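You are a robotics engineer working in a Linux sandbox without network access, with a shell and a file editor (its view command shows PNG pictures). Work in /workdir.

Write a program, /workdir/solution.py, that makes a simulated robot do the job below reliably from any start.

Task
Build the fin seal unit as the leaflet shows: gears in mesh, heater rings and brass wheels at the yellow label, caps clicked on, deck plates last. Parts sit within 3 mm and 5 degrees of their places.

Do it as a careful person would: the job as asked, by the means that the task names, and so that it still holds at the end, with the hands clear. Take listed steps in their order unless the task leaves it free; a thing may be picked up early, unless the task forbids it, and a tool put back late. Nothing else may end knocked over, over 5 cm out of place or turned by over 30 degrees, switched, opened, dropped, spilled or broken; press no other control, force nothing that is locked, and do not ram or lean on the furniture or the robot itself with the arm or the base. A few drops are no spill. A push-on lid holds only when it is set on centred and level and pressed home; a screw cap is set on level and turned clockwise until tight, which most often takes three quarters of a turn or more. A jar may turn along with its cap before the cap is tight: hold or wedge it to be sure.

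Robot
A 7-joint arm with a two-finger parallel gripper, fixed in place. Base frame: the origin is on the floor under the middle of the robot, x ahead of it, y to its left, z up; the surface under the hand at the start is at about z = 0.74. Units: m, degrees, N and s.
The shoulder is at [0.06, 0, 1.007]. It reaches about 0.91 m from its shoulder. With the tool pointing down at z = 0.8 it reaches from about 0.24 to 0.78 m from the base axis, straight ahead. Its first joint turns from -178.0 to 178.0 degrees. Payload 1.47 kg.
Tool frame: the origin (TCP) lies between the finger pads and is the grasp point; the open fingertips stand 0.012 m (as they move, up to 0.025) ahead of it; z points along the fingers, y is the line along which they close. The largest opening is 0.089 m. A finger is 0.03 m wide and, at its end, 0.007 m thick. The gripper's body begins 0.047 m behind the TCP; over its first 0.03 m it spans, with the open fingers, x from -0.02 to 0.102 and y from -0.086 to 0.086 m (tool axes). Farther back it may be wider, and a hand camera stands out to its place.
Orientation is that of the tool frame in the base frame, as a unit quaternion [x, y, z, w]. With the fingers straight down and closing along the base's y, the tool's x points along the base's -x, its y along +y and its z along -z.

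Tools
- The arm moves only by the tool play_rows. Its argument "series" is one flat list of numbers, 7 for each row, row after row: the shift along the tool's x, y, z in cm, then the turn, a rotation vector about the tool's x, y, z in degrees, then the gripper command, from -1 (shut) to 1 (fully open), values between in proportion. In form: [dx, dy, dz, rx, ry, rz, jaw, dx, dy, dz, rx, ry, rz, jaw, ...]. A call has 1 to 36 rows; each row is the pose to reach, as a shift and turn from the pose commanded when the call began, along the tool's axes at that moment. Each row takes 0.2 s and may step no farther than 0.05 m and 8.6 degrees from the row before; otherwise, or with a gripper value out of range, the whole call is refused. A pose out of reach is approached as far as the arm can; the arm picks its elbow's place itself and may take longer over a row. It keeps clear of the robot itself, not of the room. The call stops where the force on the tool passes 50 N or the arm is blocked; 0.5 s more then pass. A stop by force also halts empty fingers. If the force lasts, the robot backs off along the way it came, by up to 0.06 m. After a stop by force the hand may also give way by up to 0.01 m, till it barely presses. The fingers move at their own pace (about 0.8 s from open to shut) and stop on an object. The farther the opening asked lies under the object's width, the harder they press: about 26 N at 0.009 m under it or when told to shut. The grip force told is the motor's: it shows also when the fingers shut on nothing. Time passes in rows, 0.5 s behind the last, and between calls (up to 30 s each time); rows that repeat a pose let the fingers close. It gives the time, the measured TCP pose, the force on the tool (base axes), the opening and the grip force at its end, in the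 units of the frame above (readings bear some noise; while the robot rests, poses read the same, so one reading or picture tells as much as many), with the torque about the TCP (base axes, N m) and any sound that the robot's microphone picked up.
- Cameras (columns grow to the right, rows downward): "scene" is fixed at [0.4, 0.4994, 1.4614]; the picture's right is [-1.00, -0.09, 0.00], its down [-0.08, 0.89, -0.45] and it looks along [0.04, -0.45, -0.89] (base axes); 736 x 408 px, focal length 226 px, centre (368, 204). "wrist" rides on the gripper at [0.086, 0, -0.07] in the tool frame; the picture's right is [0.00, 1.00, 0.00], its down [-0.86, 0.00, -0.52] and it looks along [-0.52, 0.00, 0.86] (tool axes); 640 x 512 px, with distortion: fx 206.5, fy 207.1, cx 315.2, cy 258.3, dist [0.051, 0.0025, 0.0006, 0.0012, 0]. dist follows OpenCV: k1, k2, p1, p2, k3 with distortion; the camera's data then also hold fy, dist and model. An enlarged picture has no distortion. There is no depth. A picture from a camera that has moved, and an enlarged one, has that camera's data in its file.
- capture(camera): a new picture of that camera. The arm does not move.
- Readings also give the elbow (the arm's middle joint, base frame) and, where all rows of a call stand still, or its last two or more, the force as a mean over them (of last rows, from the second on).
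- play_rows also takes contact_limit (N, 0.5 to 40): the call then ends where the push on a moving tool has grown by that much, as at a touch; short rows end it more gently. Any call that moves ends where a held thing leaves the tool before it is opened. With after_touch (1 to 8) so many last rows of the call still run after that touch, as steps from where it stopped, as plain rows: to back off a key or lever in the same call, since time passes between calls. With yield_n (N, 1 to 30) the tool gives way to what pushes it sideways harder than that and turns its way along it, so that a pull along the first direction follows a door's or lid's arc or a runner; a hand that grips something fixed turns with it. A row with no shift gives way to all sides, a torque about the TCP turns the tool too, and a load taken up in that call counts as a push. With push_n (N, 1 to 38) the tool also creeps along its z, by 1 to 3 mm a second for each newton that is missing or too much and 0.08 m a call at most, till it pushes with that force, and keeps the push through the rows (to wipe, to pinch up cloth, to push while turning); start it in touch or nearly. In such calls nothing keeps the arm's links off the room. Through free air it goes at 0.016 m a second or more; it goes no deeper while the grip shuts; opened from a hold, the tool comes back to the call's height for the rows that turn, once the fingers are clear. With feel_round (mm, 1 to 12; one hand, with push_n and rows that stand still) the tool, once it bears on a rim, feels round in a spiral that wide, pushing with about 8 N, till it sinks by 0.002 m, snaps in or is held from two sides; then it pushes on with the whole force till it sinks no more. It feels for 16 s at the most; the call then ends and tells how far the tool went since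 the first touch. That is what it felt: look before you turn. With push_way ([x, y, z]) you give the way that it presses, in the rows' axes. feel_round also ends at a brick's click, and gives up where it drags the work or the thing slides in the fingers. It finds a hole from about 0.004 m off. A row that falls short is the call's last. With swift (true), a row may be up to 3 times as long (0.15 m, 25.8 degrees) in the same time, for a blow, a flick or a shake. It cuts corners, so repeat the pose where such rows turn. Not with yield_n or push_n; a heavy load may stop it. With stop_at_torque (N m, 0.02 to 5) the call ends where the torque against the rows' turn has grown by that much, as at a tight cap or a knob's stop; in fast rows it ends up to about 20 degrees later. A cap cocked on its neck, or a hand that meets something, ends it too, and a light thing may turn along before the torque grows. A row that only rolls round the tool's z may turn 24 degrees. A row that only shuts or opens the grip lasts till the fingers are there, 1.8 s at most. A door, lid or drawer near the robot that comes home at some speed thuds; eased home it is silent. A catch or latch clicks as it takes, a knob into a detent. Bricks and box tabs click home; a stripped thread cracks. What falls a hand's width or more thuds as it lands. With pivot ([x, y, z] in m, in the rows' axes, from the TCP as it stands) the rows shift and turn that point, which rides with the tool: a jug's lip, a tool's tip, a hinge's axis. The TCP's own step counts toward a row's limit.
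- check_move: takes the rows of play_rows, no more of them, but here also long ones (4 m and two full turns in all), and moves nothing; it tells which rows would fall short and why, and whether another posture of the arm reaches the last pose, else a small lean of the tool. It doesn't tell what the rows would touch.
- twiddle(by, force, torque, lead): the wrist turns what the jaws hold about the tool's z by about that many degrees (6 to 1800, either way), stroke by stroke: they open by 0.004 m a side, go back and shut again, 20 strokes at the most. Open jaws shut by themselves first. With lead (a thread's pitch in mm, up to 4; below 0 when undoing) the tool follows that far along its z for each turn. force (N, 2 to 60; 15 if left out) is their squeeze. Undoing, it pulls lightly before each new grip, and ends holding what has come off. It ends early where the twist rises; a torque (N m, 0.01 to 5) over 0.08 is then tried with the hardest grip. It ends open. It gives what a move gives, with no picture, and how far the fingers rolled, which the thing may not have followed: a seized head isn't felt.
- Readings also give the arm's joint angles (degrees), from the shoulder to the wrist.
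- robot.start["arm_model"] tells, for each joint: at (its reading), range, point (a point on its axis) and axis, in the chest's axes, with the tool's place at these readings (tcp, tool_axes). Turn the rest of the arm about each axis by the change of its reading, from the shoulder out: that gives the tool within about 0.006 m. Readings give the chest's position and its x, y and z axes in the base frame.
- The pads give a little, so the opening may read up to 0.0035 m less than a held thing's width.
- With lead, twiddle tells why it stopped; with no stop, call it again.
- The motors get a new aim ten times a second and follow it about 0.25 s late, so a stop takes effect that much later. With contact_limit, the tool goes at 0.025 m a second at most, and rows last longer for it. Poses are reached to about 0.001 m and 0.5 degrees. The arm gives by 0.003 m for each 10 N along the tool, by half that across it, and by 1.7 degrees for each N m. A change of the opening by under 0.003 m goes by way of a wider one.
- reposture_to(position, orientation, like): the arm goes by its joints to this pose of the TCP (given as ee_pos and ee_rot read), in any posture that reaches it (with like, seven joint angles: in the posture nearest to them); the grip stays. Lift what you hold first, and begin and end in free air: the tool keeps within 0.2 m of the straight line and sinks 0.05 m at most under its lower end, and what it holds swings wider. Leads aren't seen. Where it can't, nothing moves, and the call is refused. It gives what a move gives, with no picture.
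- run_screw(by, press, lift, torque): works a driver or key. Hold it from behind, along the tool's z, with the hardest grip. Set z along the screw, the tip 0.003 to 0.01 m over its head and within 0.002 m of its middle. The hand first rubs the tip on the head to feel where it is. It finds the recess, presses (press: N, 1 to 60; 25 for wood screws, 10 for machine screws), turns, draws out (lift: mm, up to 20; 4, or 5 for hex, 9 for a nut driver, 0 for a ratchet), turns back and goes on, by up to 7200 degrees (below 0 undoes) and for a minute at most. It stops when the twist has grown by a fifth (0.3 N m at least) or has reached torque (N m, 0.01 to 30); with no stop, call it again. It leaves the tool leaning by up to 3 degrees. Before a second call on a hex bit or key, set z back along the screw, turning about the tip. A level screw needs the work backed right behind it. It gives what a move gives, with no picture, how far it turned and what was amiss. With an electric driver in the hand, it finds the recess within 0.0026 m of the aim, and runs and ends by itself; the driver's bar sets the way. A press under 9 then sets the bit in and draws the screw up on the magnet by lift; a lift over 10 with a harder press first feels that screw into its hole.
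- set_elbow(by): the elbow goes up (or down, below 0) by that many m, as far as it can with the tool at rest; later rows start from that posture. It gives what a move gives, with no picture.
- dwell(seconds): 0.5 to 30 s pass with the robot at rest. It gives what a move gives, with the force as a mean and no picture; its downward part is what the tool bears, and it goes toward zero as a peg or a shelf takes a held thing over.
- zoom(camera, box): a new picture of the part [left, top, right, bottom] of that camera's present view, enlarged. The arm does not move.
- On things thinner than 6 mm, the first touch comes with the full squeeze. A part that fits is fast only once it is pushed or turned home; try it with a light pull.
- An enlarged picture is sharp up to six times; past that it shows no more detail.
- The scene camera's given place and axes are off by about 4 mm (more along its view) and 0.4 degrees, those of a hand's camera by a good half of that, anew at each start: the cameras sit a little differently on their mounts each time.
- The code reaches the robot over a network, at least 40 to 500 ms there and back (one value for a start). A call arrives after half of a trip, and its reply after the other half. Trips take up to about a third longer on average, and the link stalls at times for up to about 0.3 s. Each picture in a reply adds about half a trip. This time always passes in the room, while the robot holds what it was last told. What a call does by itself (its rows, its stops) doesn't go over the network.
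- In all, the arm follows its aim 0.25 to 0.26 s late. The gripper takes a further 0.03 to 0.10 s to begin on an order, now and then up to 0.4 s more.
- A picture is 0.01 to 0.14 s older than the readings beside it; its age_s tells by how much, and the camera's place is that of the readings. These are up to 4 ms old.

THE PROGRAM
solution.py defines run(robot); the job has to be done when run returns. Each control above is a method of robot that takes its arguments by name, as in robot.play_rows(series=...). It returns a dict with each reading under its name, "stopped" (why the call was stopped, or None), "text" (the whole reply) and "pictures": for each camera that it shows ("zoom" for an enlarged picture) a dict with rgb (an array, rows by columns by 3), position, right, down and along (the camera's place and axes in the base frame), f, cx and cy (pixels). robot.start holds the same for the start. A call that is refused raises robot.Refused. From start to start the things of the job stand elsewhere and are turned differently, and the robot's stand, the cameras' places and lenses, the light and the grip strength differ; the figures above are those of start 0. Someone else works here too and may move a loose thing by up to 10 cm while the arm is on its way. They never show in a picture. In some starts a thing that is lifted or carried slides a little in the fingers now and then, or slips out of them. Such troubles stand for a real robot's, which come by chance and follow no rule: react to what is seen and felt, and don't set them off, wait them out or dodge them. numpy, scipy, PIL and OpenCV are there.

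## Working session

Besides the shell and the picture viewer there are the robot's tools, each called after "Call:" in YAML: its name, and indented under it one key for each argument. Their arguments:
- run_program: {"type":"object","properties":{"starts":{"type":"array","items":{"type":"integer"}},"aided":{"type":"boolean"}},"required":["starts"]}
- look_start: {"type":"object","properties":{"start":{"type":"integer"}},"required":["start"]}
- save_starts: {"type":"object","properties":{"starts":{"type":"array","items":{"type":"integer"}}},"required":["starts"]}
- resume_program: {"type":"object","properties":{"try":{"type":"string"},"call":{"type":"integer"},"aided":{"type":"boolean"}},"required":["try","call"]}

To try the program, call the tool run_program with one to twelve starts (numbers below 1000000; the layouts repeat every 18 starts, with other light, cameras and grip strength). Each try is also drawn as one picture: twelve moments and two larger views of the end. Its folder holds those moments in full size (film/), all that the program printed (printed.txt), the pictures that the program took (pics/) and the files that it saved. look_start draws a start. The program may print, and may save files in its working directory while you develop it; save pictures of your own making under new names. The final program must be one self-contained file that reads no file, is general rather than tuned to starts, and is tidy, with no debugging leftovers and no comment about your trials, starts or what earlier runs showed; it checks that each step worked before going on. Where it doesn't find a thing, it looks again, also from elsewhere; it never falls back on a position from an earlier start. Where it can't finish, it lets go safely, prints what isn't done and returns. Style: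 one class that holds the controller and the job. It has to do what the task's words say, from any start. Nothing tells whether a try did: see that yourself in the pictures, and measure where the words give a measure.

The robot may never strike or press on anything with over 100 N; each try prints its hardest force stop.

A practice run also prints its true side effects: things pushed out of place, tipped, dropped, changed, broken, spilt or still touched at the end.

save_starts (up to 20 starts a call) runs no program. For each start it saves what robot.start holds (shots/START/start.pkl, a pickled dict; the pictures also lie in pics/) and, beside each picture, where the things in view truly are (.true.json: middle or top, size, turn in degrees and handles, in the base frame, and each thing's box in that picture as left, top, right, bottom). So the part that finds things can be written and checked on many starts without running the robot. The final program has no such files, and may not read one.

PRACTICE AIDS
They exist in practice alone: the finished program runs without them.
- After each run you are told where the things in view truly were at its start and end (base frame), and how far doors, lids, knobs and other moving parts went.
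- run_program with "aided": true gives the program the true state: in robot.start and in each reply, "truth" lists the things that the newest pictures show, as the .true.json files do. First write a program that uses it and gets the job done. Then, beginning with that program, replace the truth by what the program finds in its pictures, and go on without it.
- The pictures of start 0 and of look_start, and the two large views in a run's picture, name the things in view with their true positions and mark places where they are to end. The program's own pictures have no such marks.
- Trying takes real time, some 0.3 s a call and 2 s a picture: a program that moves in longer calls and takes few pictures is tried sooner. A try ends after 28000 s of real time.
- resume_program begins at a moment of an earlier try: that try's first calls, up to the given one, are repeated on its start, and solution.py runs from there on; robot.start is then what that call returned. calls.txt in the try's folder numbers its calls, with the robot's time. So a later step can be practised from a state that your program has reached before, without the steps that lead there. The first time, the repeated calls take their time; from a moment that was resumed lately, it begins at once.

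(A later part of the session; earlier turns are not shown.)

Call:
run_program:
  starts: [2]
  aided: true

```text
start 2: the program ran to its end; ended at 4 s after 5 calls; force stops 0; side effects: none; picture: runs/003_start2/film.png
truly, at the start (base frame, m): fin seal base middle [0.673, -0.122, 0.783], turned -99.0 degrees; steel gear middle [0.463, 0.053, 0.749], turned -109.0 degrees; plain spacer middle [0.413, 0.224, 0.747], turned -32.0 degrees; green pulling wheel middle [0.404, -0.341, 0.746], turned 179.0 degrees; steel gear middle [0.485, 0.196, 0.749], turned 28.0 degrees; plain spacer middle [0.439, 0.338, 0.747], turned 59.0 degrees; green pulling wheel middle [0.582, -0.314, 0.746], turned -16.0 degrees; steel gear middle [0.593, 0.07, 0.749], turned -51.0 degrees; heater ring middle [0.448, -0.496, 0.747], turned -88.0 degrees; brass sealing wheel middle [0.491, -0.34, 0.746], turned -89.0 degrees; steel gear middle [0.611, 0.229, 0.749], turned -44.0 degrees; heater ring middle [0.642, -0.476, 0.747], turned -78.0 degrees; brass sealing wheel middle [0.494, -0.418, 0.746], turned -129.0 degrees; nylon idler gear middle [0.685, 0.073, 0.749], turned 140.0 degrees; deck plate middle [0.448, -0.159, 0.75], turned -91.0 degrees; deck plate middle [0.532, -0.131, 0.75], turned -93.0 degrees
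truly, at the end (base frame, m): fin seal base middle [0.673, -0.122, 0.783], turned -99.0 degrees; steel gear middle [0.463, 0.053, 0.749], turned -109.0 degrees; plain spacer middle [0.413, 0.224, 0.747], turned -32.0 degrees; green pulling wheel middle [0.404, -0.341, 0.746], turned 179.0 degrees; steel gear middle [0.485, 0.196, 0.749], turned 28.0 degrees; plain spacer middle [0.439, 0.338, 0.747], turned 59.0 degrees; green pulling wheel middle [0.582, -0.314, 0.746], turned -16.0 degrees; steel gear middle [0.593, 0.07, 0.749], turned -51.0 degrees; heater ring middle [0.448, -0.496, 0.747], turned -88.0 degrees; brass sealing wheel middle [0.491, -0.34, 0.746], turned -89.0 degrees; steel gear middle [0.611, 0.229, 0.749], turned -44.0 degrees; heater ring middle [0.642, -0.476, 0.747], turned -78.0 degrees; brass sealing wheel middle [0.494, -0.418, 0.746], turned -129.0 degrees; nylon idler gear middle [0.685, 0.073, 0.749], turned 140.0 degrees; deck plate middle [0.448, -0.159, 0.75], turned -91.0 degrees; deck plate middle [0.532, -0.131, 0.75], turned -93.0 degrees
39,  1.    , -0.0018]), 'down': array([0.4074, 0.    , 0.9133]), 'along': array([ 0.9133, -0.0043, -0.4074]), 'f': 451.1, 'cx': 310.5, 'cy': 335.5, 'age_s': 0.018} (512, 640, 3)
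[{'name': 'fin seal base', 'centre': [0.673, -0.122, 0.783], 'size': [0.25, 0.136, 0.087], 'yaw': -99.0, 'tilt': 0, 'foot_top_z': [0.74, 0.827]}, {'name': 'steel gear', 'centre': [0.463, 0.053, 0.749], 'size': [0.054, 0.054, 0.019], 'yaw': -109.0, 'tilt': 0, 'foot_top_z': [0.74, 0.759]}, {'name': 'plain spacer', 'centre': [0.413, 0.224, 0.747], 'size': [0.022, 0.022, 0.014], 'yaw': -32.0, 'tilt': 0, 'foot_top_z': [0.74, 0.754]}, {'name': 'green pulling wheel', 'centre': [0.404, -0.341, 0.746], 'size': [0.049, 0.049, 0.013], 'yaw': 179.0, 'tilt': 0, 'foot_top_z': [0.74, 0.753]}, {'name': 'steel gear', 'centre': [0.485, 0.196, 0.749], 'size': [0.054, 0.054, 0.019], 'yaw': 28.0, 'tilt': 0, 'foot_top_z': [0.74, 0.759]}, {'name': 'plain spacer', 'centre': [0.439, 0.338, 0.747], 'size': [0.022, 0.022, 0.014], 'yaw': 59.0, 'tilt': 0, 'foot_top_z': [0.74, 0.754]}, {'name': 'green pulling wheel', 'centre': [0.582, -0.314, 0.746], 'size': [0.049, 0.049, 0.013], 'yaw': -16.0, 'tilt': 0, 'foot_top_z': [0.74, 0.753]}, {'name': 'steel gear', 'centre': [0.593, 0.07, 0.749], 'size': [0.054, 0.054, 0.019], 'yaw': -51.0, 'tilt': 0, 'foot_top_z': [0.74, 0.759]}, {'name': 'heater ring', 'centre': [0.448, -0.496, 0.747], 'size': [0.035, 0.035, 0.014], 'yaw': -88.0, 'tilt': 0, 'foot_top_z': [0.74, 0.754]}, {'name': 'brass sealing wheel', 'centre': [0.491, -0.34, 0.746], 'size': [0.049, 0.049, 0.013], 'yaw': -89.0, 'tilt': 0, 'foot_top_z': [0.74, 0.753]}, {'name': 'steel gear', 'centre': [0.611, 0.229, 0.749], 'size': [0.054, 0.054, 0.019], 'yaw': -44.0, 'tilt': 0, 'foot_top_z': [0.74, 0.759]}, {'name': 'heater ring', 'centre': [0.642, -0.476, 0.747], 'size': [0.035, 0.035, 0.014], 'yaw': -78.0, 'tilt': 0, 'foot_top_z': [0.74, 0.754]}, {'name': 'brass sealing wheel', 'centre': [0.494, -0.418,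 0.746], 'size': [0.049, 0.049, 0.013], 'yaw': -129.0, 'tilt': 0, 'foot_top_z': [0.74, 0.753]}, {'name': 'nylon idler gear', 'centre': [0.685, 0.073, 0.749], 'size': [0.044, 0.044, 0.019], 'yaw': 140.0, 'tilt': 0, 'foot_top_z': [0.74, 0.759]}, {'name': 'deck plate', 'centre': [0.448, -0.159, 0.75], 'size': [0.236, 0.05, 0.02], 'yaw': -91.0, 'tilt': 0, 'foot_top_z': [0.74, 0.76]}, {'name': 'deck plate', 'centre': [0.532, -0.131, 0.75], 'size': [0.236, 0.05, 0.02], 'yaw': -93.0, 'tilt': 0, 'foot_top_z': [0.74, 0.76]}]
```

```bash
cd /workdir; ls -R runs/003_start2; cut -c1-600 runs/003_start2/printed.txt; cat runs/003_start2/calls.txt | cut -c1-300
```

```text
runs/003_start2:
calls.txt
film
film.png
pics
printed.txt
solution.py

runs/003_start2/film:
00_0s.png
01_0s.png
02_0s.png
03_0s.png
04_0s.png
05_0s.png
06_4s.png
07_4s.png
08_4s.png
09_4s.png
10_4s.png
11_4s.png

runs/003_start2/pics:
000_scene.json
000_scene.png
000_wrist.json
000_wrist.png
001_zoom.json
001_zoom.png
002_zoom.json
002_zoom.png
005_zoom.json
005_zoom.png
dict_keys(['stopped', 'text', 'time_s', 'ee_pos', 'ee_rot', 'wrist_force', 'moment', 'width', 'grasp_force', 'joint angles', 'elbow', 'chest position', 'chest axes', 'truth', 'pictures', 'arm_model'])
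[{'name': 'fin seal base', 'centre': [0.673, -0.122, 0.783], 'size': [0.25, 0.136, 0.087], 'yaw': -99.0, 'tilt': 0, 'foot_top_z': [0.74, 0.827]}, {'name': 'steel gear', 'centre': [0.463, 0.053, 0.749], 'size': [0.054, 0.054, 0.019], 'yaw': -109.0, 'tilt': 0, 'foot_top_z': [0.74, 0.759]}, {'name': 'plain spacer', 'centre': [0.413, 0.224, 0.747], 'size': [0.022, 0.022, 0.014], 'yaw': -32.0, 'tilt': 0, 'foot_top_z': [0.74, 0.754]}, {'name': 'green pulling wheel', 'centre': [0.404, -0.341, 0.746], 'size': [0.049, 0.049, 0.013], 'yaw': 179.0, 'tilt': 0, 'foot_top_z': [0.74, 0.753]}, {'name': 'steel
3.40 times; it has an f, cx and cy of its own dict_keys(['zoom'])
time_s: 2.4
ee_pos: [0.5995, -0.1198, 0.9808]
ee_rot: [0.0, 1.0, 0.001, 0.0]
wrist_force: [0.2, 0.9, 0.2]
moment: [0.04, 0.02, -0.02]
width: 0.0888
grasp_force: 0.1
joint angles: [110.1, -39.8, -101.7, 92.7, -39.3, 80.5, -167.3]
elbow: [0.1742, -0.1685, 1.2251]
joints allow a turn about the tool's z of: [360.0, -20.0]
chest position: [-0.0001, 0.0001, 1.0069]
chest axes: [[1.0, 0.0, 0.0001], [0.0, 1.0, -0.0001], [-0.0001, 0.0001, 1.0]] dict_keys([]) dict_keys(['stopped', 'text', 'time_s', 'ee_pos', 'ee_rot', 'wrist_force', 'moment', 'width', 'grasp_force', 'joint angles', 'elbow', "joints allow a turn about the tool's z of", 'chest position', 'chest axes', 'truth', 'pictures'])
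time_s: 4.0
ee_pos: [0.6602, -0.1204, 0.9994]
ee_rot: [0.002, 0.954, -0.002, 0.3]
wrist_force: [-0.1, -0.2, 0.5]
moment: [0.0, 0.0, 0.0]
width: 0.0888
grasp_force: 0.0
joint angles: [92.3, -38.6, -94.8, 113.9, -56.4, 35.5, -156.1]
elbow: [0.1205, -0.1818, 1.2331]
joints allow a turn about the tool's z of: [360.0, -20.0]
chest position: [-0.0001, 0.0, 1.0069]
chest axes: [[1.0, 0.0, 0.0], [0.0, 1.0, 0.0], [0.0, 0.0, 1.0]]
2.18 times; it has an f, cx and cy of its own {'position': array([ 0.5494, -0.1199,  1.0083]), 'right': array([ 0.0039,  1.    , -0.0018]), 'down': array([0.4074, 0.    , 0.9133]), 'along': array([ 0.9133, -0.0043, -0.4074]), 'f': 451.1, 'cx': 310.5, 'cy': 335.5, 'age_s': 0.018} (512, 640, 3)
[{'name': 'fin seal base', 'centre': [0.673, -0.122, 0.783], 'size': [0.25, 0.136, 0.087], 'yaw': -99.0, 'tilt': 0, 'foot_top_z': [0.74, 0.827]}, {'name': 'steel gear', 'centre': [0.463, 0.053, 0.749], 'size': [0.054, 0.054, 0.019], 'yaw': -109.0, 'tilt': 0, 'foot_top_z': [0.74, 0.759]}, {'name': 'plain spacer', 'centre': [0.413, 0.224, 0.747], 'size': [0.022, 0.022, 0.014], 'yaw': -32.0, 'tilt': 0, 'foot_top_z': [0.74, 0.754]}, {'name': 'green pulling wheel', 'centre': [0.404, -0.341, 0.746], 'size': [0.049, 0.049, 0.013], 'yaw': 179.0, 'tilt': 0, 'foot_top_z': [0.74, 0.753]}, {'name': 'steel
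1 0.1 s zoom
2 0.2 s zoom
3 2.4 s play_rows
4 4.0 s play_rows
5 4.0 s zoom
```

View /workdir/runs/003_start2/film.png

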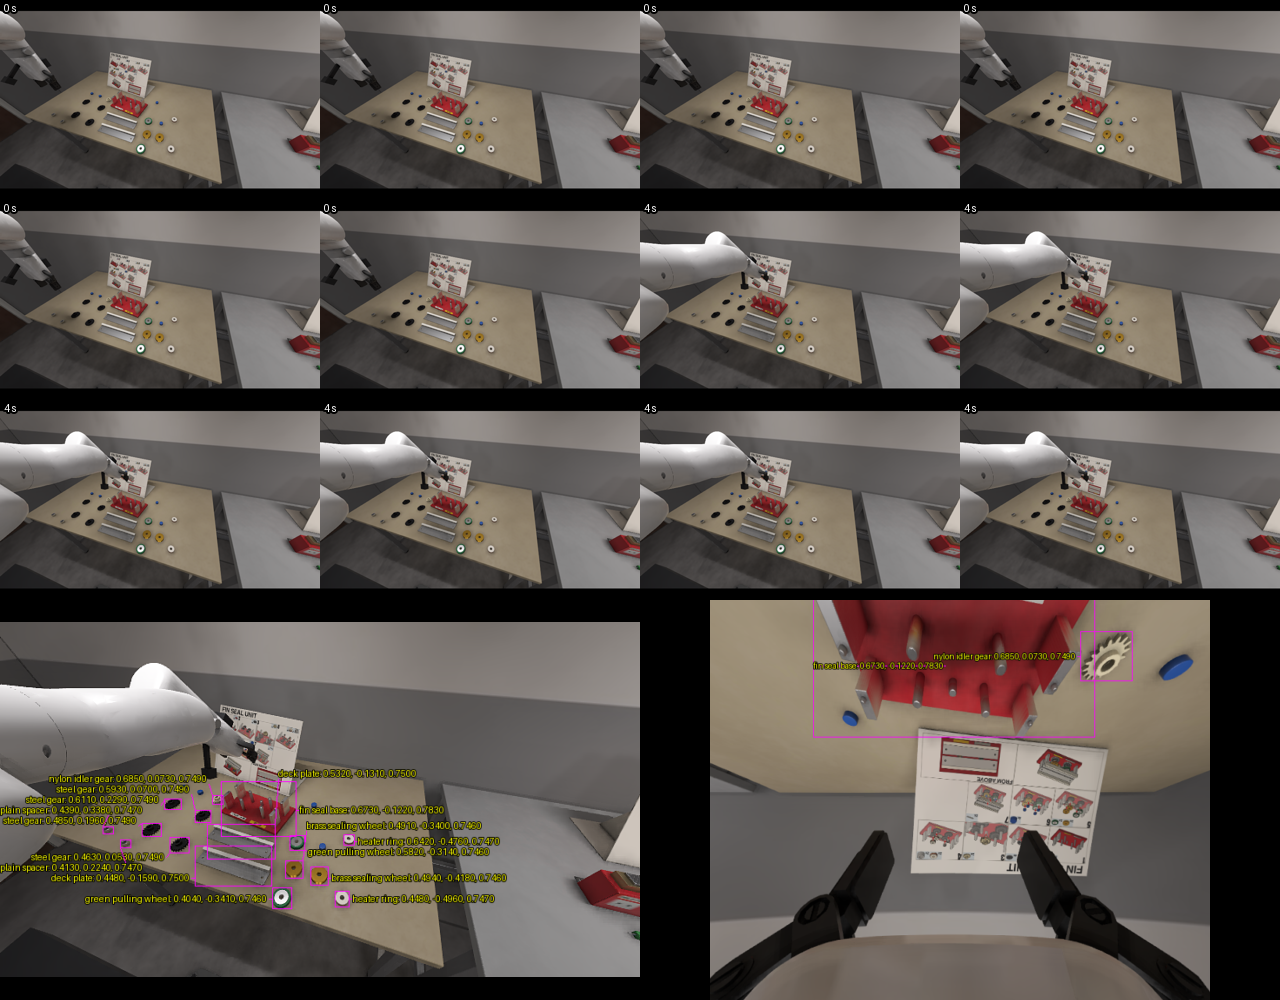

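View /workdir/runs/003_start2/pics/001_zoom.png

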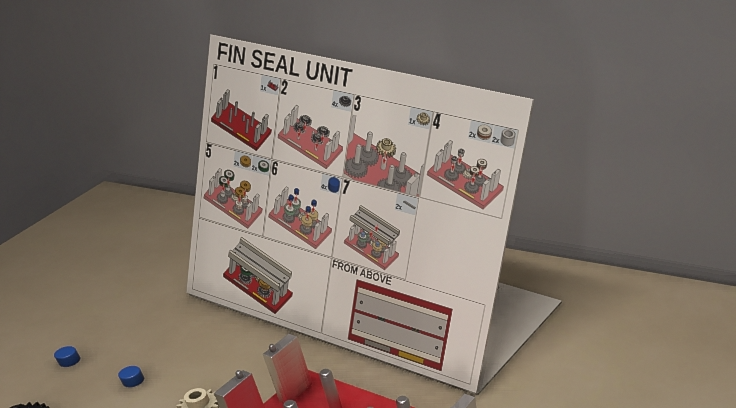

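View /workdir/runs/003_start2/pics/002_zoom.png

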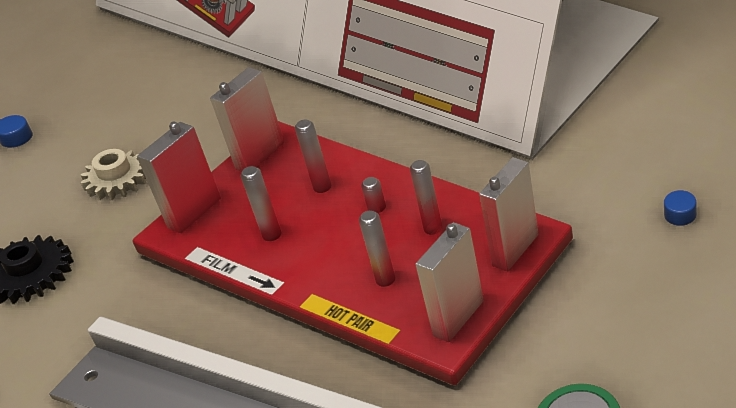

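View /workdir/runs/003_start2/pics/005_zoom.png

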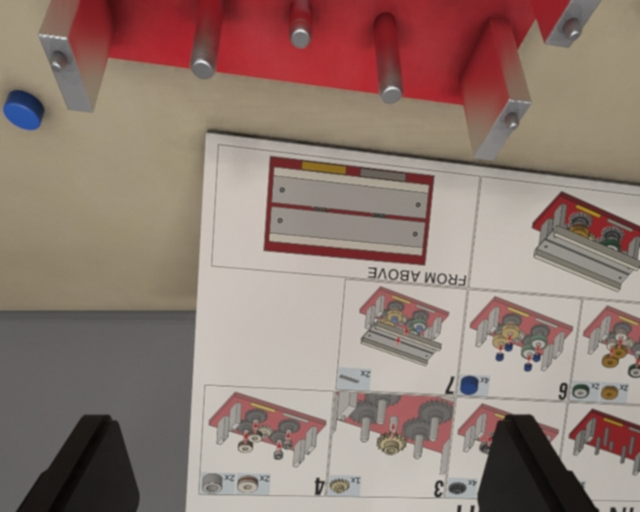

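```bash
cd /workdir; cat > solution.py <<'EOF'
import numpy as np, pickle, cv2
from scipy.spatial.transform import Rotation as Rot
from PIL import Image

def pose(r):
    return np.array(r['ee_pos']), Rot.from_quat(r['ee_rot'])

def goto(robot, st, p, R, jaw=1.0):
    p0, R0 = pose(st)
    d = R0.inv().apply(np.array(p)-p0); rv = (R0.inv()*R).as_rotvec(degrees=True)
    n = int(max(np.linalg.norm(d)/0.04, np.linalg.norm(rv)/8, 1))+1
    rows=[]
    for i in range(1,n+1):
        rows += list(d*100*i/n)+list(rv*i/n)+[jaw]
    return robot.play_rows(series=rows)

def run(robot):
    st = robot.start
    down = Rot.from_quat([0,1,0,0])
    st = goto(robot, st, [0.60,-0.12,0.98], down)
    st = goto(robot, st, [0.76,-0.12,1.02], Rot.from_euler('y',-35,degrees=True)*down)
    print(st['text'])
    robot.capture(camera='wrist')
    for y in (100,180,260):
        for x in (200,300,400):
            robot.zoom(camera='wrist', box=[x,y,x+125,y+100])
EOF
```

```text
(no output)
```

Call:
run_program:
  starts: [2]

```text
start 2: the program ran to its end; ended at 5 s after 12 calls; force stops 0; side effects: none; picture: runs/004_start2/film.png
truly, at the start (base frame, m): fin seal base middle [0.673, -0.122, 0.783], turned -99.0 degrees; steel gear middle [0.463, 0.053, 0.749], turned -109.0 degrees; plain spacer middle [0.413, 0.224, 0.747], turned -32.0 degrees; green pulling wheel middle [0.404, -0.341, 0.746], turned 179.0 degrees; steel gear middle [0.485, 0.196, 0.749], turned 28.0 degrees; plain spacer middle [0.439, 0.338, 0.747], turned 59.0 degrees; green pulling wheel middle [0.582, -0.314, 0.746], turned -16.0 degrees; steel gear middle [0.593, 0.07, 0.749], turned -51.0 degrees; heater ring middle [0.448, -0.496, 0.747], turned -88.0 degrees; brass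 sealing wheel middle [0.491, -0.34, 0.746], turned -89.0 degrees; steel gear middle [0.611, 0.229, 0.749], turned -44.0 degrees; heater ring middle [0.642, -0.476, 0.747], turned -78.0 degrees; brass sealing wheel middle [0.494, -0.418, 0.746], turned -129.0 degrees; nylon idler gear middle [0.685, 0.073, 0.749], turned 140.0 degrees; deck plate middle [0.448, -0.159, 0.75], turned -91.0 degrees; deck plate middle [0.532, -0.131, 0.75], turned -93.0 degrees
truly, at the end (base frame, m): fin seal base middle [0.673, -0.122, 0.783], turned -99.0 degrees; steel gear middle [0.463, 0.053, 0.749], turned -109.0 degrees; plain spacer middle [0.413, 0.224, 0.747], turned -32.0 degrees; green pulling wheel middle [0.404, -0.341, 0.746], turned 179.0 degrees; steel gear middle [0.485, 0.196, 0.749], turned 28.0 degrees; green pulling wheel middle [0.582, -0.314, 0.746], turned -16.0 degrees; steel gear middle [0.593, 0.07, 0.749], turned -51.0 degrees; heater ring middle [0.448, -0.496, 0.747], turned -88.0 degrees; brass sealing wheel middle [0.491, -0.34, 0.746], turned -89.0 degrees; steel gear middle [0.611, 0.229, 0.749], turned -44.0 degrees; heater ring middle [0.642, -0.476, 0.747], turned -78.0 degrees; brass sealing wheel middle [0.494, -0.418, 0.746], turned -129.0 degrees; nylon idler gear middle [0.685, 0.073, 0.749], turned 140.0 degrees; deck plate middle [0.448, -0.159, 0.75], turned -91.0 degrees; deck plate middle [0.532, -0.131, 0.75], turned -93.0 degrees; shaft cap middle [0.701, 0.17, 0.747], turned -137.0 degrees
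time_s: 3.9
ee_pos: [0.7595, -0.1199, 1.021]
ee_rot: [-0.001, 0.954, -0.003, 0.299]
wrist_force: [0.4, 0.3, 0.5]
moment: [-0.03, 0.07, 0.01]
width: 0.0888
grasp_force: 0.0
joint angles: [118.2, -46.9, -107.8, 87.5, -56.6, 45.6, -160.5]
elbow: [0.2102, -0.1752, 1.1956]
joints allow a turn about the tool's z of: [360.0, -20.0]
chest position: [-0.0, 0.0, 1.0069]
chest axes: [[1.0, 0.0, 0.0], [0.0, 1.0, 0.0], [0.0, 0.0, 1.0]]
```

```bash
cd /workdir; ls runs/004_start2/pics; python3 -c "
from PIL import Image
im=Image.new('RGB',(640*3,512*3))
for j in range(9):
    im.paste(Image.open(f'runs/004_start2/pics/{j+4:03d}_zoom.png'),((j%3)*640,(j//3)*512))
im.rotate(180).save('pics/leaf.png')
"
```

```text
000_scene.json
000_scene.png
000_wrist.json
000_wrist.png
003_wrist.json
003_wrist.png
004_zoom.json
004_zoom.png
005_zoom.json
005_zoom.png
006_zoom.json
006_zoom.png
007_zoom.json
007_zoom.png
008_zoom.json
008_zoom.png
009_zoom.json
009_zoom.png
010_zoom.json
010_zoom.png
011_zoom.json
011_zoom.png
012_zoom.json
012_zoom.png
```

View /workdir/pics/leaf.png

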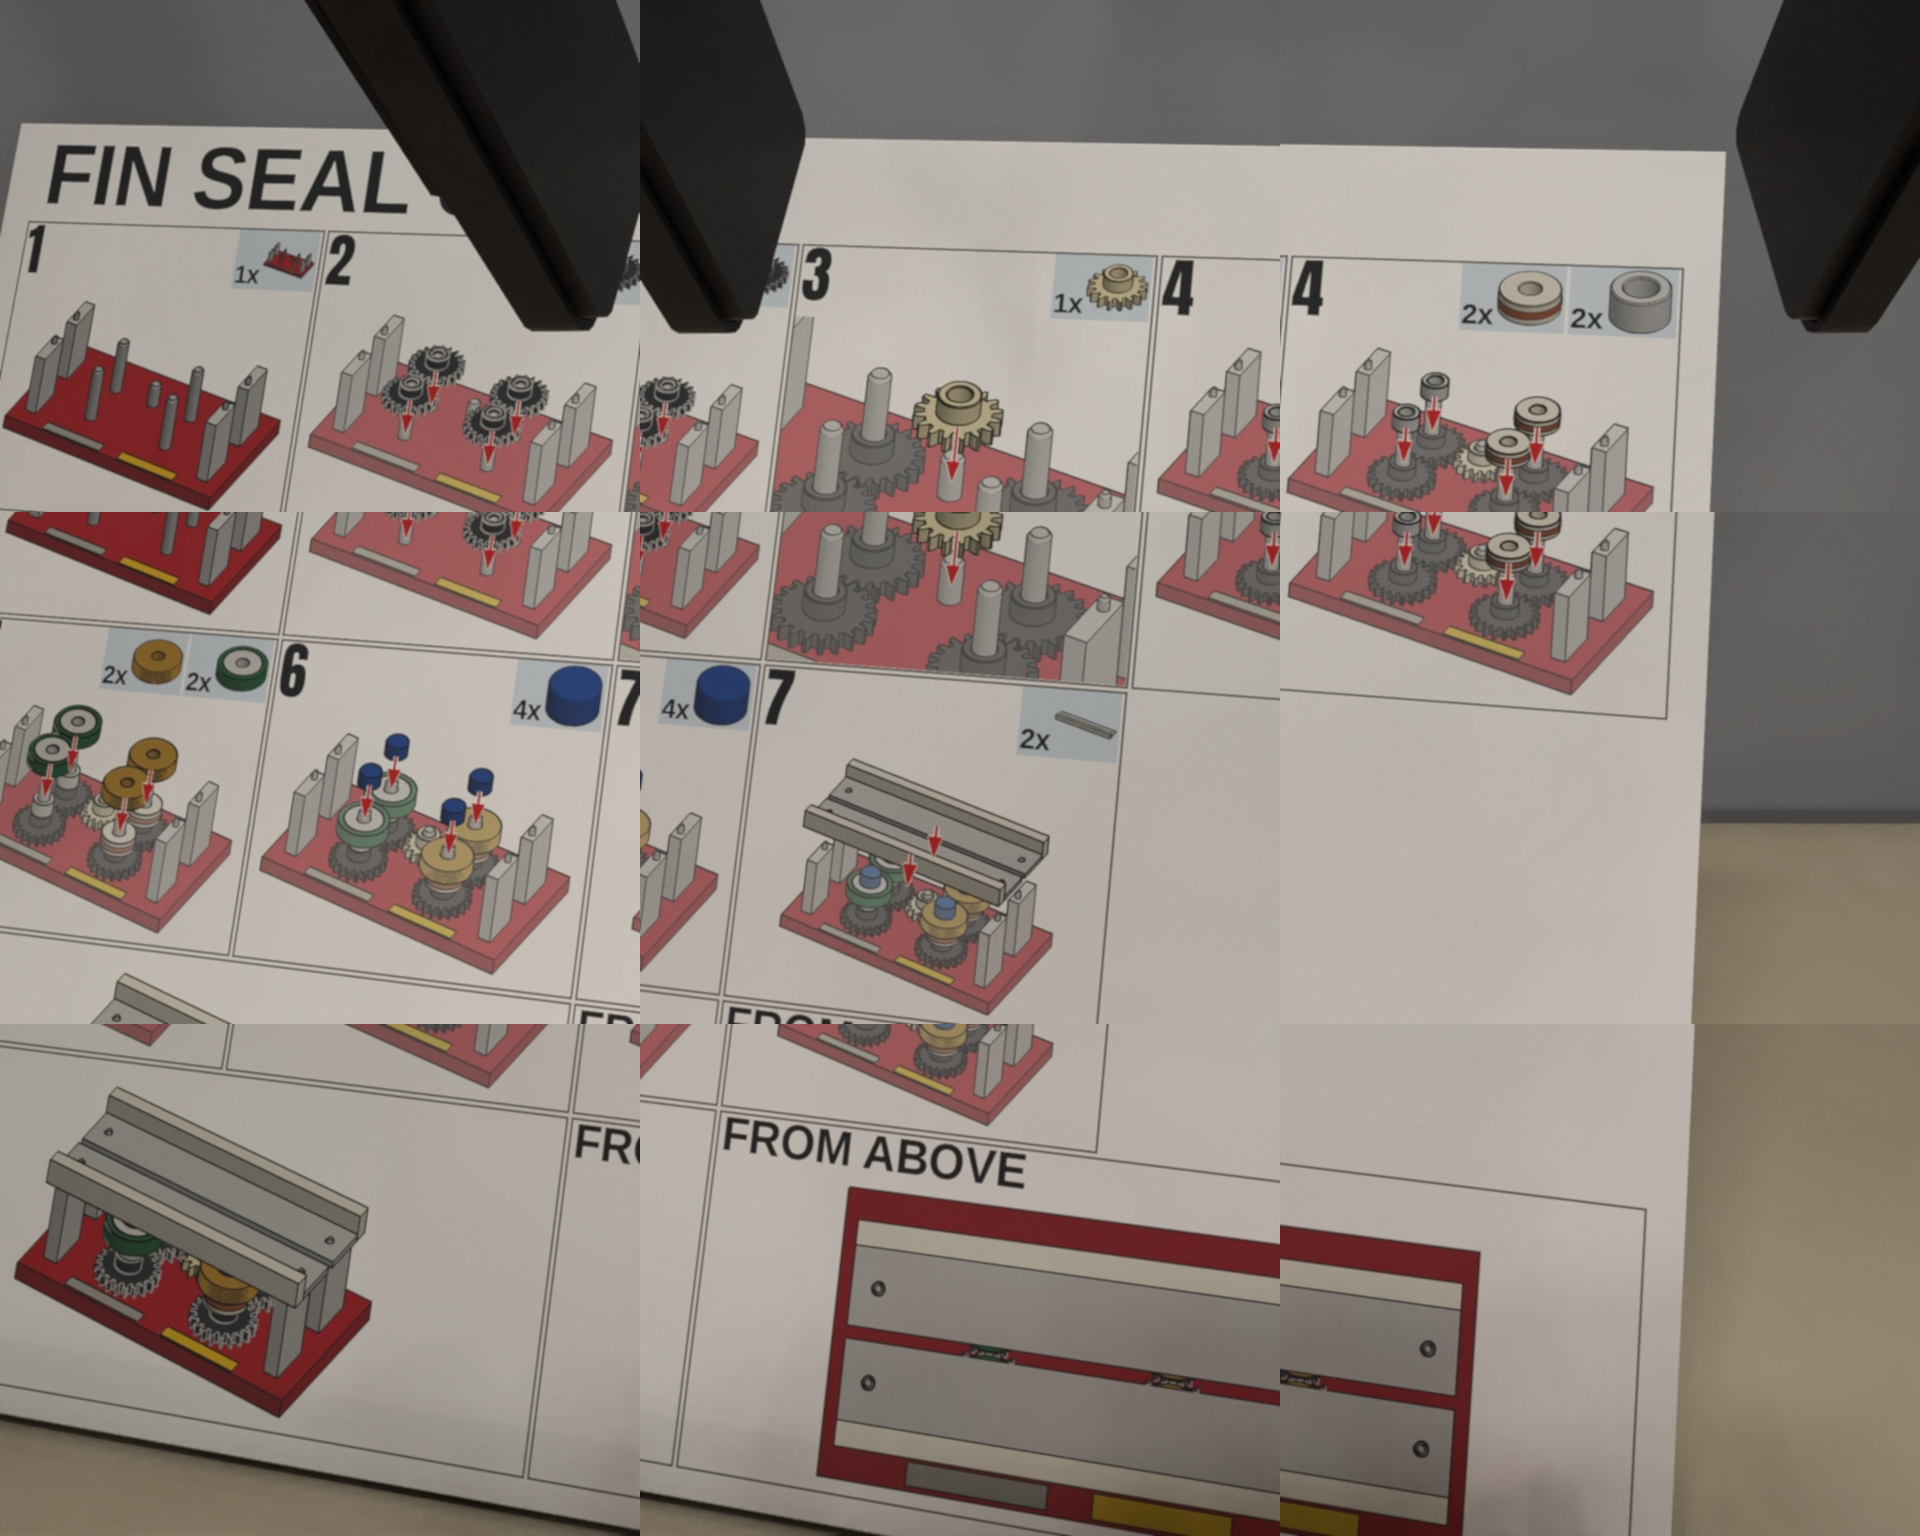

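View /workdir/runs/004_start2/pics/003_wrist.png

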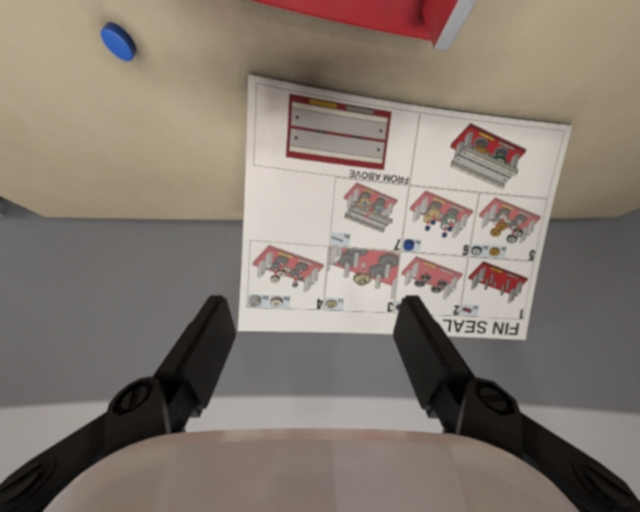

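```bash
cd /workdir; mkdir -p dev; cat > dev/head.py <<'EOF'
import numpy as np, pickle, cv2, json
from scipy.spatial.transform import Rotation as Rot

DOWN = Rot.from_quat([0,1,0,0])
def yawed(a, tilt=0):
    # camera on the side of azimuth a (tool x along azimuth a)
    return Rot.from_euler('z', a+180, degrees=True)*DOWN*Rot.from_euler('y', tilt, degrees=True)
def pose(r):
    return np.array(r['ee_pos']), Rot.from_quat(r['ee_rot'])
class D:
    def __init__(s, robot):
        s.r=robot; s.st=robot.start; s.jaw=1.0
    def goto(s, p, R=None, jaw=None, step=0.04, **kw):
        if jaw is not None: s.jaw=jaw
        p0, R0 = pose(s.st)
        if R is None: R=R0
        d = R0.inv().apply(np.array(p)-p0); rv = (R0.inv()*R).as_rotvec(degrees=True)
        n = int(max(np.linalg.norm(d)/step, np.linalg.norm(rv)/8, 0))+1
        rows=[]
        for i in range(1,n+1):
            rows += list(d*100*i/n)+list(rv*i/n)+[s.jaw]
        s.st = s.r.play_rows(series=[float(x) for x in rows], **kw)
        s.say('goto', p)
        return s.st
    def say(s, *a):
        t=s.st
        print(*a, '| t',t['time_s'],t['ee_pos'],t['ee_rot'],'F',t['wrist_force'],'M',t['moment'],'w',t['width'],t['grasp_force'],t['joint angles'],t['stopped'], {k:v for k,v in t.items() if k not in s.r.start and k!='pictures'})
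    def repost(s, p, R, like=None):
        kw = {} if like is None else dict(like=like)
        s.st = s.r.reposture_to(position=[float(x) for x in p], orientation=[float(x) for x in R.as_quat()], **kw)
        s.say('repost', p)
    def grip(s, jaw):
        s.jaw=jaw
        s.st = s.r.play_rows(series=[0,0,0,0,0,0,jaw]); s.say('grip',jaw)
    def zoom(s, P, size):
        p,R = pose(s.st)
        c = R.inv().apply(np.array(P)-p)-np.array([0.086,0,-0.0706])
        x=c[1]; y=c@[-0.8557,0,-0.5175]; z=c@[-0.5175,0,0.8557]
        x/=z; y/=z; r2=x*x+y*y; k=1+0.051*r2+0.0025*r2*r2
        u=315.2+206.5*x*k; v=258.3+207.1*y*k
        h=max(43, 206.5*size/2/z); w=h*1.25
        box=[int(max(0,u-w)),int(max(0,v-h)),int(min(640,u+w)),int(min(512,v+h))]
        o=s.r.zoom(camera='wrist', box=box)
        print('zoom',box,o['text'][:200])
        return o
EOF
cat dev/head.py > solution.py; cat >> solution.py <<'EOF'
def run(robot):
    d=D(robot)
    B=np.array([0.60,-0.05,0.80])
    d.repost([0.55,-0.05,1.0], yawed(90), like=[-6,0,0,110,0,70,-96])
    for a in (90,45,0,-45,-90,-135):
        R=yawed(a)
        off=np.array([np.cos(np.radians(a)),np.sin(np.radians(a)),0])
        d.goto(B+[0,0,0.16]-0.04*off, R)
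        d.zoom(B,0.24)
    d.goto(B+[0,0,0.16], yawed(-90))
    d.goto(B+[0,0,0.12], yawed(0))
    for dy in (-0.105,-0.045,0,0.045,0.105):
        d.zoom(B+[0,dy,0],0.08)
    robot.capture(camera='wrist')
    d.goto(B+[0,0,0.16], yawed(90))
    for nm,P in (('gear',[0.552,0.135,0.75]),('idler',[0.718,0.096,0.75]),('spacer',[0.558,0.366,0.75]),('green',[0.553,-0.255,0.75]),('brass',[0.567,-0.331,0.75]),('heater',[0.448,-0.491,0.75]),('plate',[0.387,-0.155,0.75]),('plate',[0.387,0.055,0.75])):
        P=np.array(P)
        d.goto([P[0],P[1],0.92], yawed(90))
        d.goto(P+[0,-0.07,0.11], yawed(90))
        d.zoom(P,0.06)
        d.goto(P+[0,0.04,0.075] if nm!='green' and nm!='plate' else P+[0,0.0,0.11], yawed(90))
        d.zoom(P,0.06)
        d.goto([P[0],P[1],0.92], yawed(90))
EOF
```

```text
(no output)
```

Call:
run_program:
  starts: [1]

```text
start 1: the program ran to its end; ended at 75 s after 70 calls; force stops 0; side effects: none; picture: runs/005_start1/film.png
truly, at the start (base frame, m): fin seal base middle [0.6, -0.05, 0.783], turned -90.0 degrees; steel gear middle [0.439, 0.155, 0.749], turned -126.0 degrees; plain spacer middle [0.558, 0.366, 0.747], turned 157.0 degrees; green pulling wheel middle [0.431, -0.213, 0.746], turned 178.0 degrees; steel gear middle [0.432, 0.255, 0.749], turned -91.0 degrees; plain spacer middle [0.708, 0.202, 0.747], turned -45.0 degrees; green pulling wheel middle [0.553, -0.255, 0.746], turned -165.0 degrees; steel gear middle [0.552, 0.135, 0.749], turned 80.0 degrees; heater ring middle [0.381, -0.454, 0.747], turned 171.0 degrees; brass sealing wheel middle [0.412, -0.317, 0.746], turned -90.0 degrees; steel gear middle [0.535, 0.242, 0.749], turned -169.0 degrees; heater ring middle [0.448,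 -0.491, 0.747], turned -88.0 degrees; brass sealing wheel middle [0.567, -0.331, 0.746], turned -107.0 degrees; nylon idler gear middle [0.718, 0.096, 0.749], turned 115.0 degrees; deck plate middle [0.387, -0.05, 0.75], turned -88.0 degrees; deck plate middle [0.476, -0.05, 0.75], turned -90.0 degrees
truly, at the end (base frame, m): fin seal base middle [0.6, -0.05, 0.783], turned -90.0 degrees; steel gear middle [0.439, 0.155, 0.749], turned -126.0 degrees; plain spacer middle [0.558, 0.366, 0.747], turned 157.0 degrees; green pulling wheel middle [0.431, -0.213, 0.746], turned 178.0 degrees; steel gear middle [0.432, 0.255, 0.749], turned -91.0 degrees; plain spacer middle [0.708, 0.202, 0.747], turned -45.0 degrees; green pulling wheel middle [0.553, -0.255, 0.746], turned -165.0 degrees; steel gear middle [0.552, 0.135, 0.749], turned 80.0 degrees; heater ring middle [0.381, -0.454, 0.747], turned 171.0 degrees; brass sealing wheel middle [0.412, -0.317, 0.746], turned -90.0 degrees; steel gear middle [0.535, 0.242, 0.749], turned -169.0 degrees; heater ring middle [0.448, -0.491, 0.747], turned -88.0 degrees; brass sealing wheel middle [0.567, -0.331, 0.746], turned -107.0 degrees; nylon idler gear middle [0.718, 0.096, 0.749], turned 115.0 degrees; deck plate middle [0.387, -0.05, 0.75], turned -88.0 degrees; deck plate middle [0.476, -0.05, 0.75], turned -90.0 degrees
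.3] None {"joints allow a turn about the tool's z of": [340.0, -40.0]}
goto [np.float64(0.387), np.float64(-0.155), 0.92] | t 64.8 [0.3866, -0.1557, 0.9198] [0.707, 0.707, 0.0, 0.0] F [-0.6, 0.3, -0.1] M [0.02, 0.0, -0.02] w 0.0889 0.1 [-36.5, -17.8, 10.6, 143.0, 3.9, 54.6, -118.7] None {"joints allow a turn about the tool's z of": [340.0, -60.0]}
goto [ 0.387 -0.225  0.86 ] | t 66.7 [0.3867, -0.2241, 0.8595] [0.707, 0.707, 0.0, 0.0] F [0.3, 0.1, 0.1] M [0.02, 0.04, 0.02] w 0.0889 0.0 [-39.9, -4.5, 5.5, 141.3, 0.6, 43.1, -124.9] None {"joints allow a turn about the tool's z of": [300.0, -50.0]}
zoom [261, 113, 369, 199] 5.97 times; it has an f, cx and cy of its own
goto [ 0.387 -0.155  0.86 ] | t 68.6 [0.3874, -0.157, 0.8595] [0.707, 0.707, 0.0, 0.0] F [-1.0, -0.1, -0.2] M [-0.03, -0.03, 0.0] w 0.0889 0.0 [-35.1, -10.8, 9.6, 147.8, 2.6, 42.9, -117.6] None {"joints allow a turn about the tool's z of": [330.0, -60.0]}
zoom [261, 192, 368, 278] 5.99 times; it has an f, cx and cy of its own
goto [np.float64(0.387), np.float64(-0.155), 0.92] | t 69.6 [0.388, -0.1555, 0.9203] [0.707, 0.707, 0.0, 0.001] F [0.1, 0.8, -0.4] M [0.01, 0.0, 0.02] w 0.0889 0.0 [-34.2, -17.6, 8.5, 142.8, 3.1, 54.5, -117.9] None {"joints allow a turn about the tool's z of": [340.0, -60.0]}
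goto [np.float64(0.387), np.float64(0.055), 0.92] | t 71.4 [0.388, 0.0548, 0.9215] [0.707, 0.707, -0.001, 0.001] F [0.3, 0.3, -0.3] M [-0.01, -0.01, 0.0] w 0.0889 0.0 [-21.9, -27.4, 29.8, 147.5, 15.4, 57.7, -93.4] None {"joints allow a turn about the tool's z of": [310.0, -90.0]}
goto [ 0.387 -0.015  0.86 ] | t 72.5 [0.3876, -0.0144, 0.8597] [0.707, 0.707, 0.0, -0.004] F [-0.9, 0.1, -0.3] M [0.02, 0.03, 0.0] w 0.0889 0.1 [-26.5, -19.2, 24.5, 153.9, 11.6, 44.6, -101.6] None {"joints allow a turn about the tool's z of": [310.0, -80.0]}
zoom [261, 114, 368, 200] 6.02 times; it has an f, cx and cy of its own
goto [0.387 0.055 0.86 ] | t 73.6 [0.3854, 0.0568, 0.8583] [0.708, 0.706, -0.001, 0.001] F [-0.7, -0.3, -0.2] M [0.01, 0.01, 0.02] w 0.0889 0.1 [-22.7, -20.2, 33.6, 153.6, 15.6, 44.5, -91.8] None {"joints allow a turn about the tool's z of": [300.0, -90.0]}
zoom [263, 196, 370, 282] 5.99 times; it has an f, cx and cy of its own
goto [np.float64(0.387), np.float64(0.055), 0.92] | t 74.6 [0.3875, 0.0552, 0.9204] [0.708, 0.706, 0.001, 0.001] F [0.1, 0.1, -0.4] M [-0.01, 0.0, 0.0] w 0.0889 0.1 [-21.0, -27.3, 29.0, 147.9, 15.3, 57.3, -93.0] None {"joints allow a turn about the tool's z of": [310.0, -90.0]}
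```

```bash
cd /workdir; cat > dev/sheet.py <<'EOF'
import sys
from PIL import Image, ImageDraw
out=sys.argv[1]; cols=int(sys.argv[2]); sc=float(sys.argv[3]); fs=sys.argv[4:]
ims=[Image.open(f).convert('RGB') for f in fs]
w=int(max(i.width for i in ims)*sc); h=int(max(i.height for i in ims)*sc)
rows=(len(ims)+cols-1)//cols
im=Image.new('RGB',(w*cols,h*rows))
for j,(i,f) in enumerate(zip(ims,fs)):
    i=i.resize((int(i.width*sc),int(i.height*sc)),Image.LANCZOS) if sc!=1 else i
    ImageDraw.Draw(i).text((3,3),'/'.join(f.split('/')[-3::2]),fill=(255,255,0))
    im.paste(i,((j%cols)*w,(j//cols)*h))
im.save(out)
EOF
ls runs/005_start1/pics/*.png | tr '\n' ' '; F=(runs/005_start1/pics/*zoom.png); python3 dev/sheet.py pics/a.png 3 1 ${F[@]:0:6};  python3 dev/sheet.py pics/b.png 3 1 ${F[@]:6:5} runs/005_start1/pics/021_wrist.png; python3 dev/sheet.py pics/c.png 4 0.75 ${F[@]:11:16}; head -30 runs/005_start1/printed.txt | cut -c1-250
```

```text
runs/005_start1/pics/000_scene.png runs/005_start1/pics/000_wrist.png runs/005_start1/pics/004_zoom.png runs/005_start1/pics/006_zoom.png runs/005_start1/pics/008_zoom.png runs/005_start1/pics/011_zoom.png runs/005_start1/pics/013_zoom.png runs/005_start1/pics/015_zoom.png runs/005_start1/pics/019_zoom.png runs/005_start1/pics/020_zoom.png runs/005_start1/pics/021_zoom.png runs/005_start1/pics/022_zoom.png runs/005_start1/pics/023_zoom.png runs/005_start1/pics/024_wrist.png runs/005_start1/pics/029_zoom.png runs/005_start1/pics/031_zoom.png runs/005_start1/pics/036_zoom.png runs/005_start1/pics/038_zoom.png runs/005_start1/pics/043_zoom.png runs/005_start1/pics/045_zoom.png runs/005_start1/pics/050_zoom.png runs/005_start1/pics/053_zoom.png runs/005_start1/pics/057_zoom.png runs/005_start1/pics/060_zoom.png runs/005_start1/pics/064_zoom.png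 runs/005_start1/pics/067_zoom.png runs/005_start1/pics/072_zoom.png runs/005_start1/pics/074_zoom.png runs/005_start1/pics/079_zoom.png runs/005_start1/pics/081_zoom.png repost [0.55, -0.05, 1.0] | t 5.6 [0.5501, -0.05, 0.9996] [0.707, 0.708, 0.001, -0.002] F [0.1, -0.2, 0.2] M [-0.01, -0.01, 0.03] w 0.0889 0.1 [-17.1, 3.4, 11.5, 107.6, -0.5, 69.2, -95.6] None {}
goto [ 0.6  -0.09  0.96] | t 6.7 [0.6005, -0.0915, 0.9599] [0.706, 0.708, 0.0, 0.001] F [0.0, 0.1, 0.1] M [0.0, 0.0, 0.01] w 0.0889 0.0 [-18.2, 15.4, 9.7, 99.0, -2.9, 65.8, -97.7] None {"joints allow a turn about the tool's z of": [280.0, -80.0]}
zoom [173, 68, 455, 293] 2.33 times; it has an f, cx and cy of its own
goto [ 0.57171573 -0.07828427  0.96      ] | t 8.5 [0.5713, -0.0764, 0.9601] [0.926, 0.379, -0.001, 0.002] F [-0.7, 1.0, 0.1] M [0.01, 0.03, -0.02] w 0.0889 0.1 [-14.0, 9.3, 6.0, 106.8, -1.4, 63.9, -52.0] None {"joints allow a turn about the tool's z
zoom [176, 71, 455, 295] 2.35 times; it has an f, cx and cy of its own
goto [ 0.56 -0.05  0.96] | t 10.4 [0.5597, -0.0511, 0.9613] [1.0, 0.001, 0.001, -0.004] F [-0.1, -0.6, 0.1] M [-0.03, -0.02, 0.0] w 0.0889 0.2 [-10.1, 6.5, 4.2, 110.1, -0.1, 63.3, -5.9] None {"joints allow a turn about the tool's z of": [180.0, -170.
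zoom [176, 71, 454, 294] 2.36 times; it has an f, cx and cy of its own
goto [ 0.57171573 -0.02171573  0.96      ] | t 12.2 [0.572, -0.0215, 0.9593] [0.924, -0.382, 0.003, 0.004] F [-0.2, 0.1, -1.0] M [0.03, -0.03, -0.01] w 0.0889 0.1 [-5.1, 8.4, 3.0, 108.1, -1.1, 63.4, 43.4] None {"joints allow a turn about the tool's z
zoom [175, 72, 454, 296] 2.35 times; it has an f, cx and cy of its own
goto [ 0.6  -0.01  0.96] | t 14.3 [0.6002, -0.0091, 0.9603] [0.708, -0.707, -0.001, -0.001] F [-0.5, -0.1, -0.6] M [-0.03, -0.03, 0.06] w 0.0889 0.1 [-0.9, 13.8, -0.2, 100.8, 0.3, 65.5, 88.7] None {"joints allow a turn about the tool's z of": [90.0, 
zoom [175, 69, 455, 293] 2.34 times; it has an f, cx and cy of its own
goto [ 0.62828427 -0.02171573  0.96      ] | t 16.1 [0.628, -0.0223, 0.9593] [-0.382, 0.924, 0.002, -0.002] F [0.2, -0.2, 0.6] M [-0.02, 0.03, 0.0] w 0.0889 0.0 [2.7, 19.6, -5.9, 92.9, 2.3, 67.8, 131.4] None {"joints allow a turn about the tool's z o
zoom [174, 71, 454, 296] 2.34 times; it has an f, cx and cy of its own
goto [ 0.6  -0.05  0.96] | t 18.0 [0.5999, -0.0505, 0.9592] [-0.707, 0.707, 0.0, -0.001] F [-0.3, 0.5, -0.3] M [0.0, 0.01, -0.01] w 0.0889 0.1 [-3.3, 14.2, -2.3, 100.4, 0.5, 65.5, 84.3] None {"joints allow a turn about the tool's z of": [90.0, -270.0
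goto [ 0.6  -0.05  0.92] | t 20.9 [0.6003, -0.0503, 0.9203] [1.0, 0.0, 0.003, -0.001] F [0.2, 0.2, 0.9] M [0.0, -0.01, 0.0] w 0.0889 0.0 [-11.3, 16.0, 6.5, 104.7, -2.0, 59.1, -4.0] None {"joints allow a turn about the tool's z of": [180.0, -180.0]}
zoom [366, 190, 474, 276] 6.01 times; it has an f, cx and cy of its own
zoom [306, 191, 413, 277] 5.99 times; it has an f, cx and cy of its own
zoom [261, 191, 368, 277] 5.99 times; it has an f, cx and cy of its own
zoom [216, 191, 324, 277] 5.98 times; it has an f, cx and cy of its own
zoom [155, 190, 263, 276] 6.01 times; it has an f, cx and cy of its own
goto [ 0.6  -0.05  0.96] | t 24.4 [0.6, -0.0493, 0.9604] [0.707, 0.707, -0.001, 0.001] F [-0.2, 0.3, -0.7] M [0.03, -0.02, 0.01] w 0.0889 0.0 [-19.3, 14.6, 15.8, 100.3, -4.4, 65.7, -92.1] None {"joints allow a turn about the tool's z of": [270.0, -90
goto [np.float64(0.552), np.float64(0.135), 0.92] | t 26.0 [0.5535, 0.1372, 0.9216] [0.708, 0.706, -0.002, 0.001] F [-0.5, 0.2, 0.2] M [-0.02, -0.01, 0.01] w 0.0889 0.0 [-6.1, 11.5, 23.2, 111.4, -5.5, 58.2, -70.3] None {"joints allow a turn about the
goto [0.552 0.065 0.86 ] | t 27.1 [0.551, 0.0643, 0.8569] [0.706, 0.708, 0.003, -0.004] F [-0.1, -0.1, -0.8] M [-0.01, -0.01, 0.0] w 0.0889 0.0 [-14.6, 13.9, 22.7, 120.2, -6.6, 47.1, -78.1] None {"joints allow a turn about the tool's z of": [260.0, -
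zoom [263, 113, 370, 199] 6.02 times; it has an f, cx and cy of its own
goto [0.552 0.175 0.825] | t 28.4 [0.5519, 0.1735, 0.8245] [0.707, 0.707, -0.004, 0.0] F [0.1, -0.6, 0.8] M [0.08, -0.04, 0.0] w 0.0889 0.0 [-3.0, 22.5, 24.0, 114.8, -12.9, 45.6, -61.6] None {"joints allow a turn about the tool's z of": [250.0, -140.
zoom [262, 249, 369, 335] 6.00 times; it has an f, cx and cy of its own
goto [np.float64(0.552), np.float64(0.135), 0.92] | t 29.6 [0.551, 0.1365, 0.9217] [0.707, 0.708, 0.003, 0.001] F [0.5, 0.8, 0.9] M [0.01, -0.04, 0.02] w 0.0889 0.1 [-8.5, 10.8, 25.5, 112.7, -5.4, 57.3, -70.7] None {"joints allow a turn about the too
goto [np.float64(0.718), np.float64(0.096), 0.92] | t 31.2 [0.7161, 0.0969, 0.9189] [0.706, 0.708, 0.001, 0.0] F [-0.3, 0.4, 1.0] M [0.0, -0.02, 0.0] w 0.0889 0.0 [-3.2, 43.9, 19.7, 63.6, -14.1, 74.6, -75.0] None {"joints allow a turn about the tool'
goto [0.718 0.026 0.86 ] | t 32.4 [0.7202, 0.0245, 0.8613] [0.707, 0.707, -0.001, 0.002] F [-0.1, 0.8, 1.1] M [-0.05, 0.1, -0.02] w 0.0889 0.2 [-9.6, 45.3, 18.3, 70.6, -14.4, 66.1, -80.6] None {"joints allow a turn about the tool's z of": [280.0, -10
zoom [258, 109, 365, 195] 6.03 times; it has an f, cx and cy of its ownTraceback (most recent call last):
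  File "/workdir/dev/sheet.py", line 4, in <module>
    ims=[Image.open(f).convert('RGB') for f in fs]
         ~~~~~~~~~~^^^
    fp = builtins.open(filename, "rb")
FileNotFoundError: [Errno 2] No such file or directory: 'runs/005_start1/pics/021_wrist.png'
```

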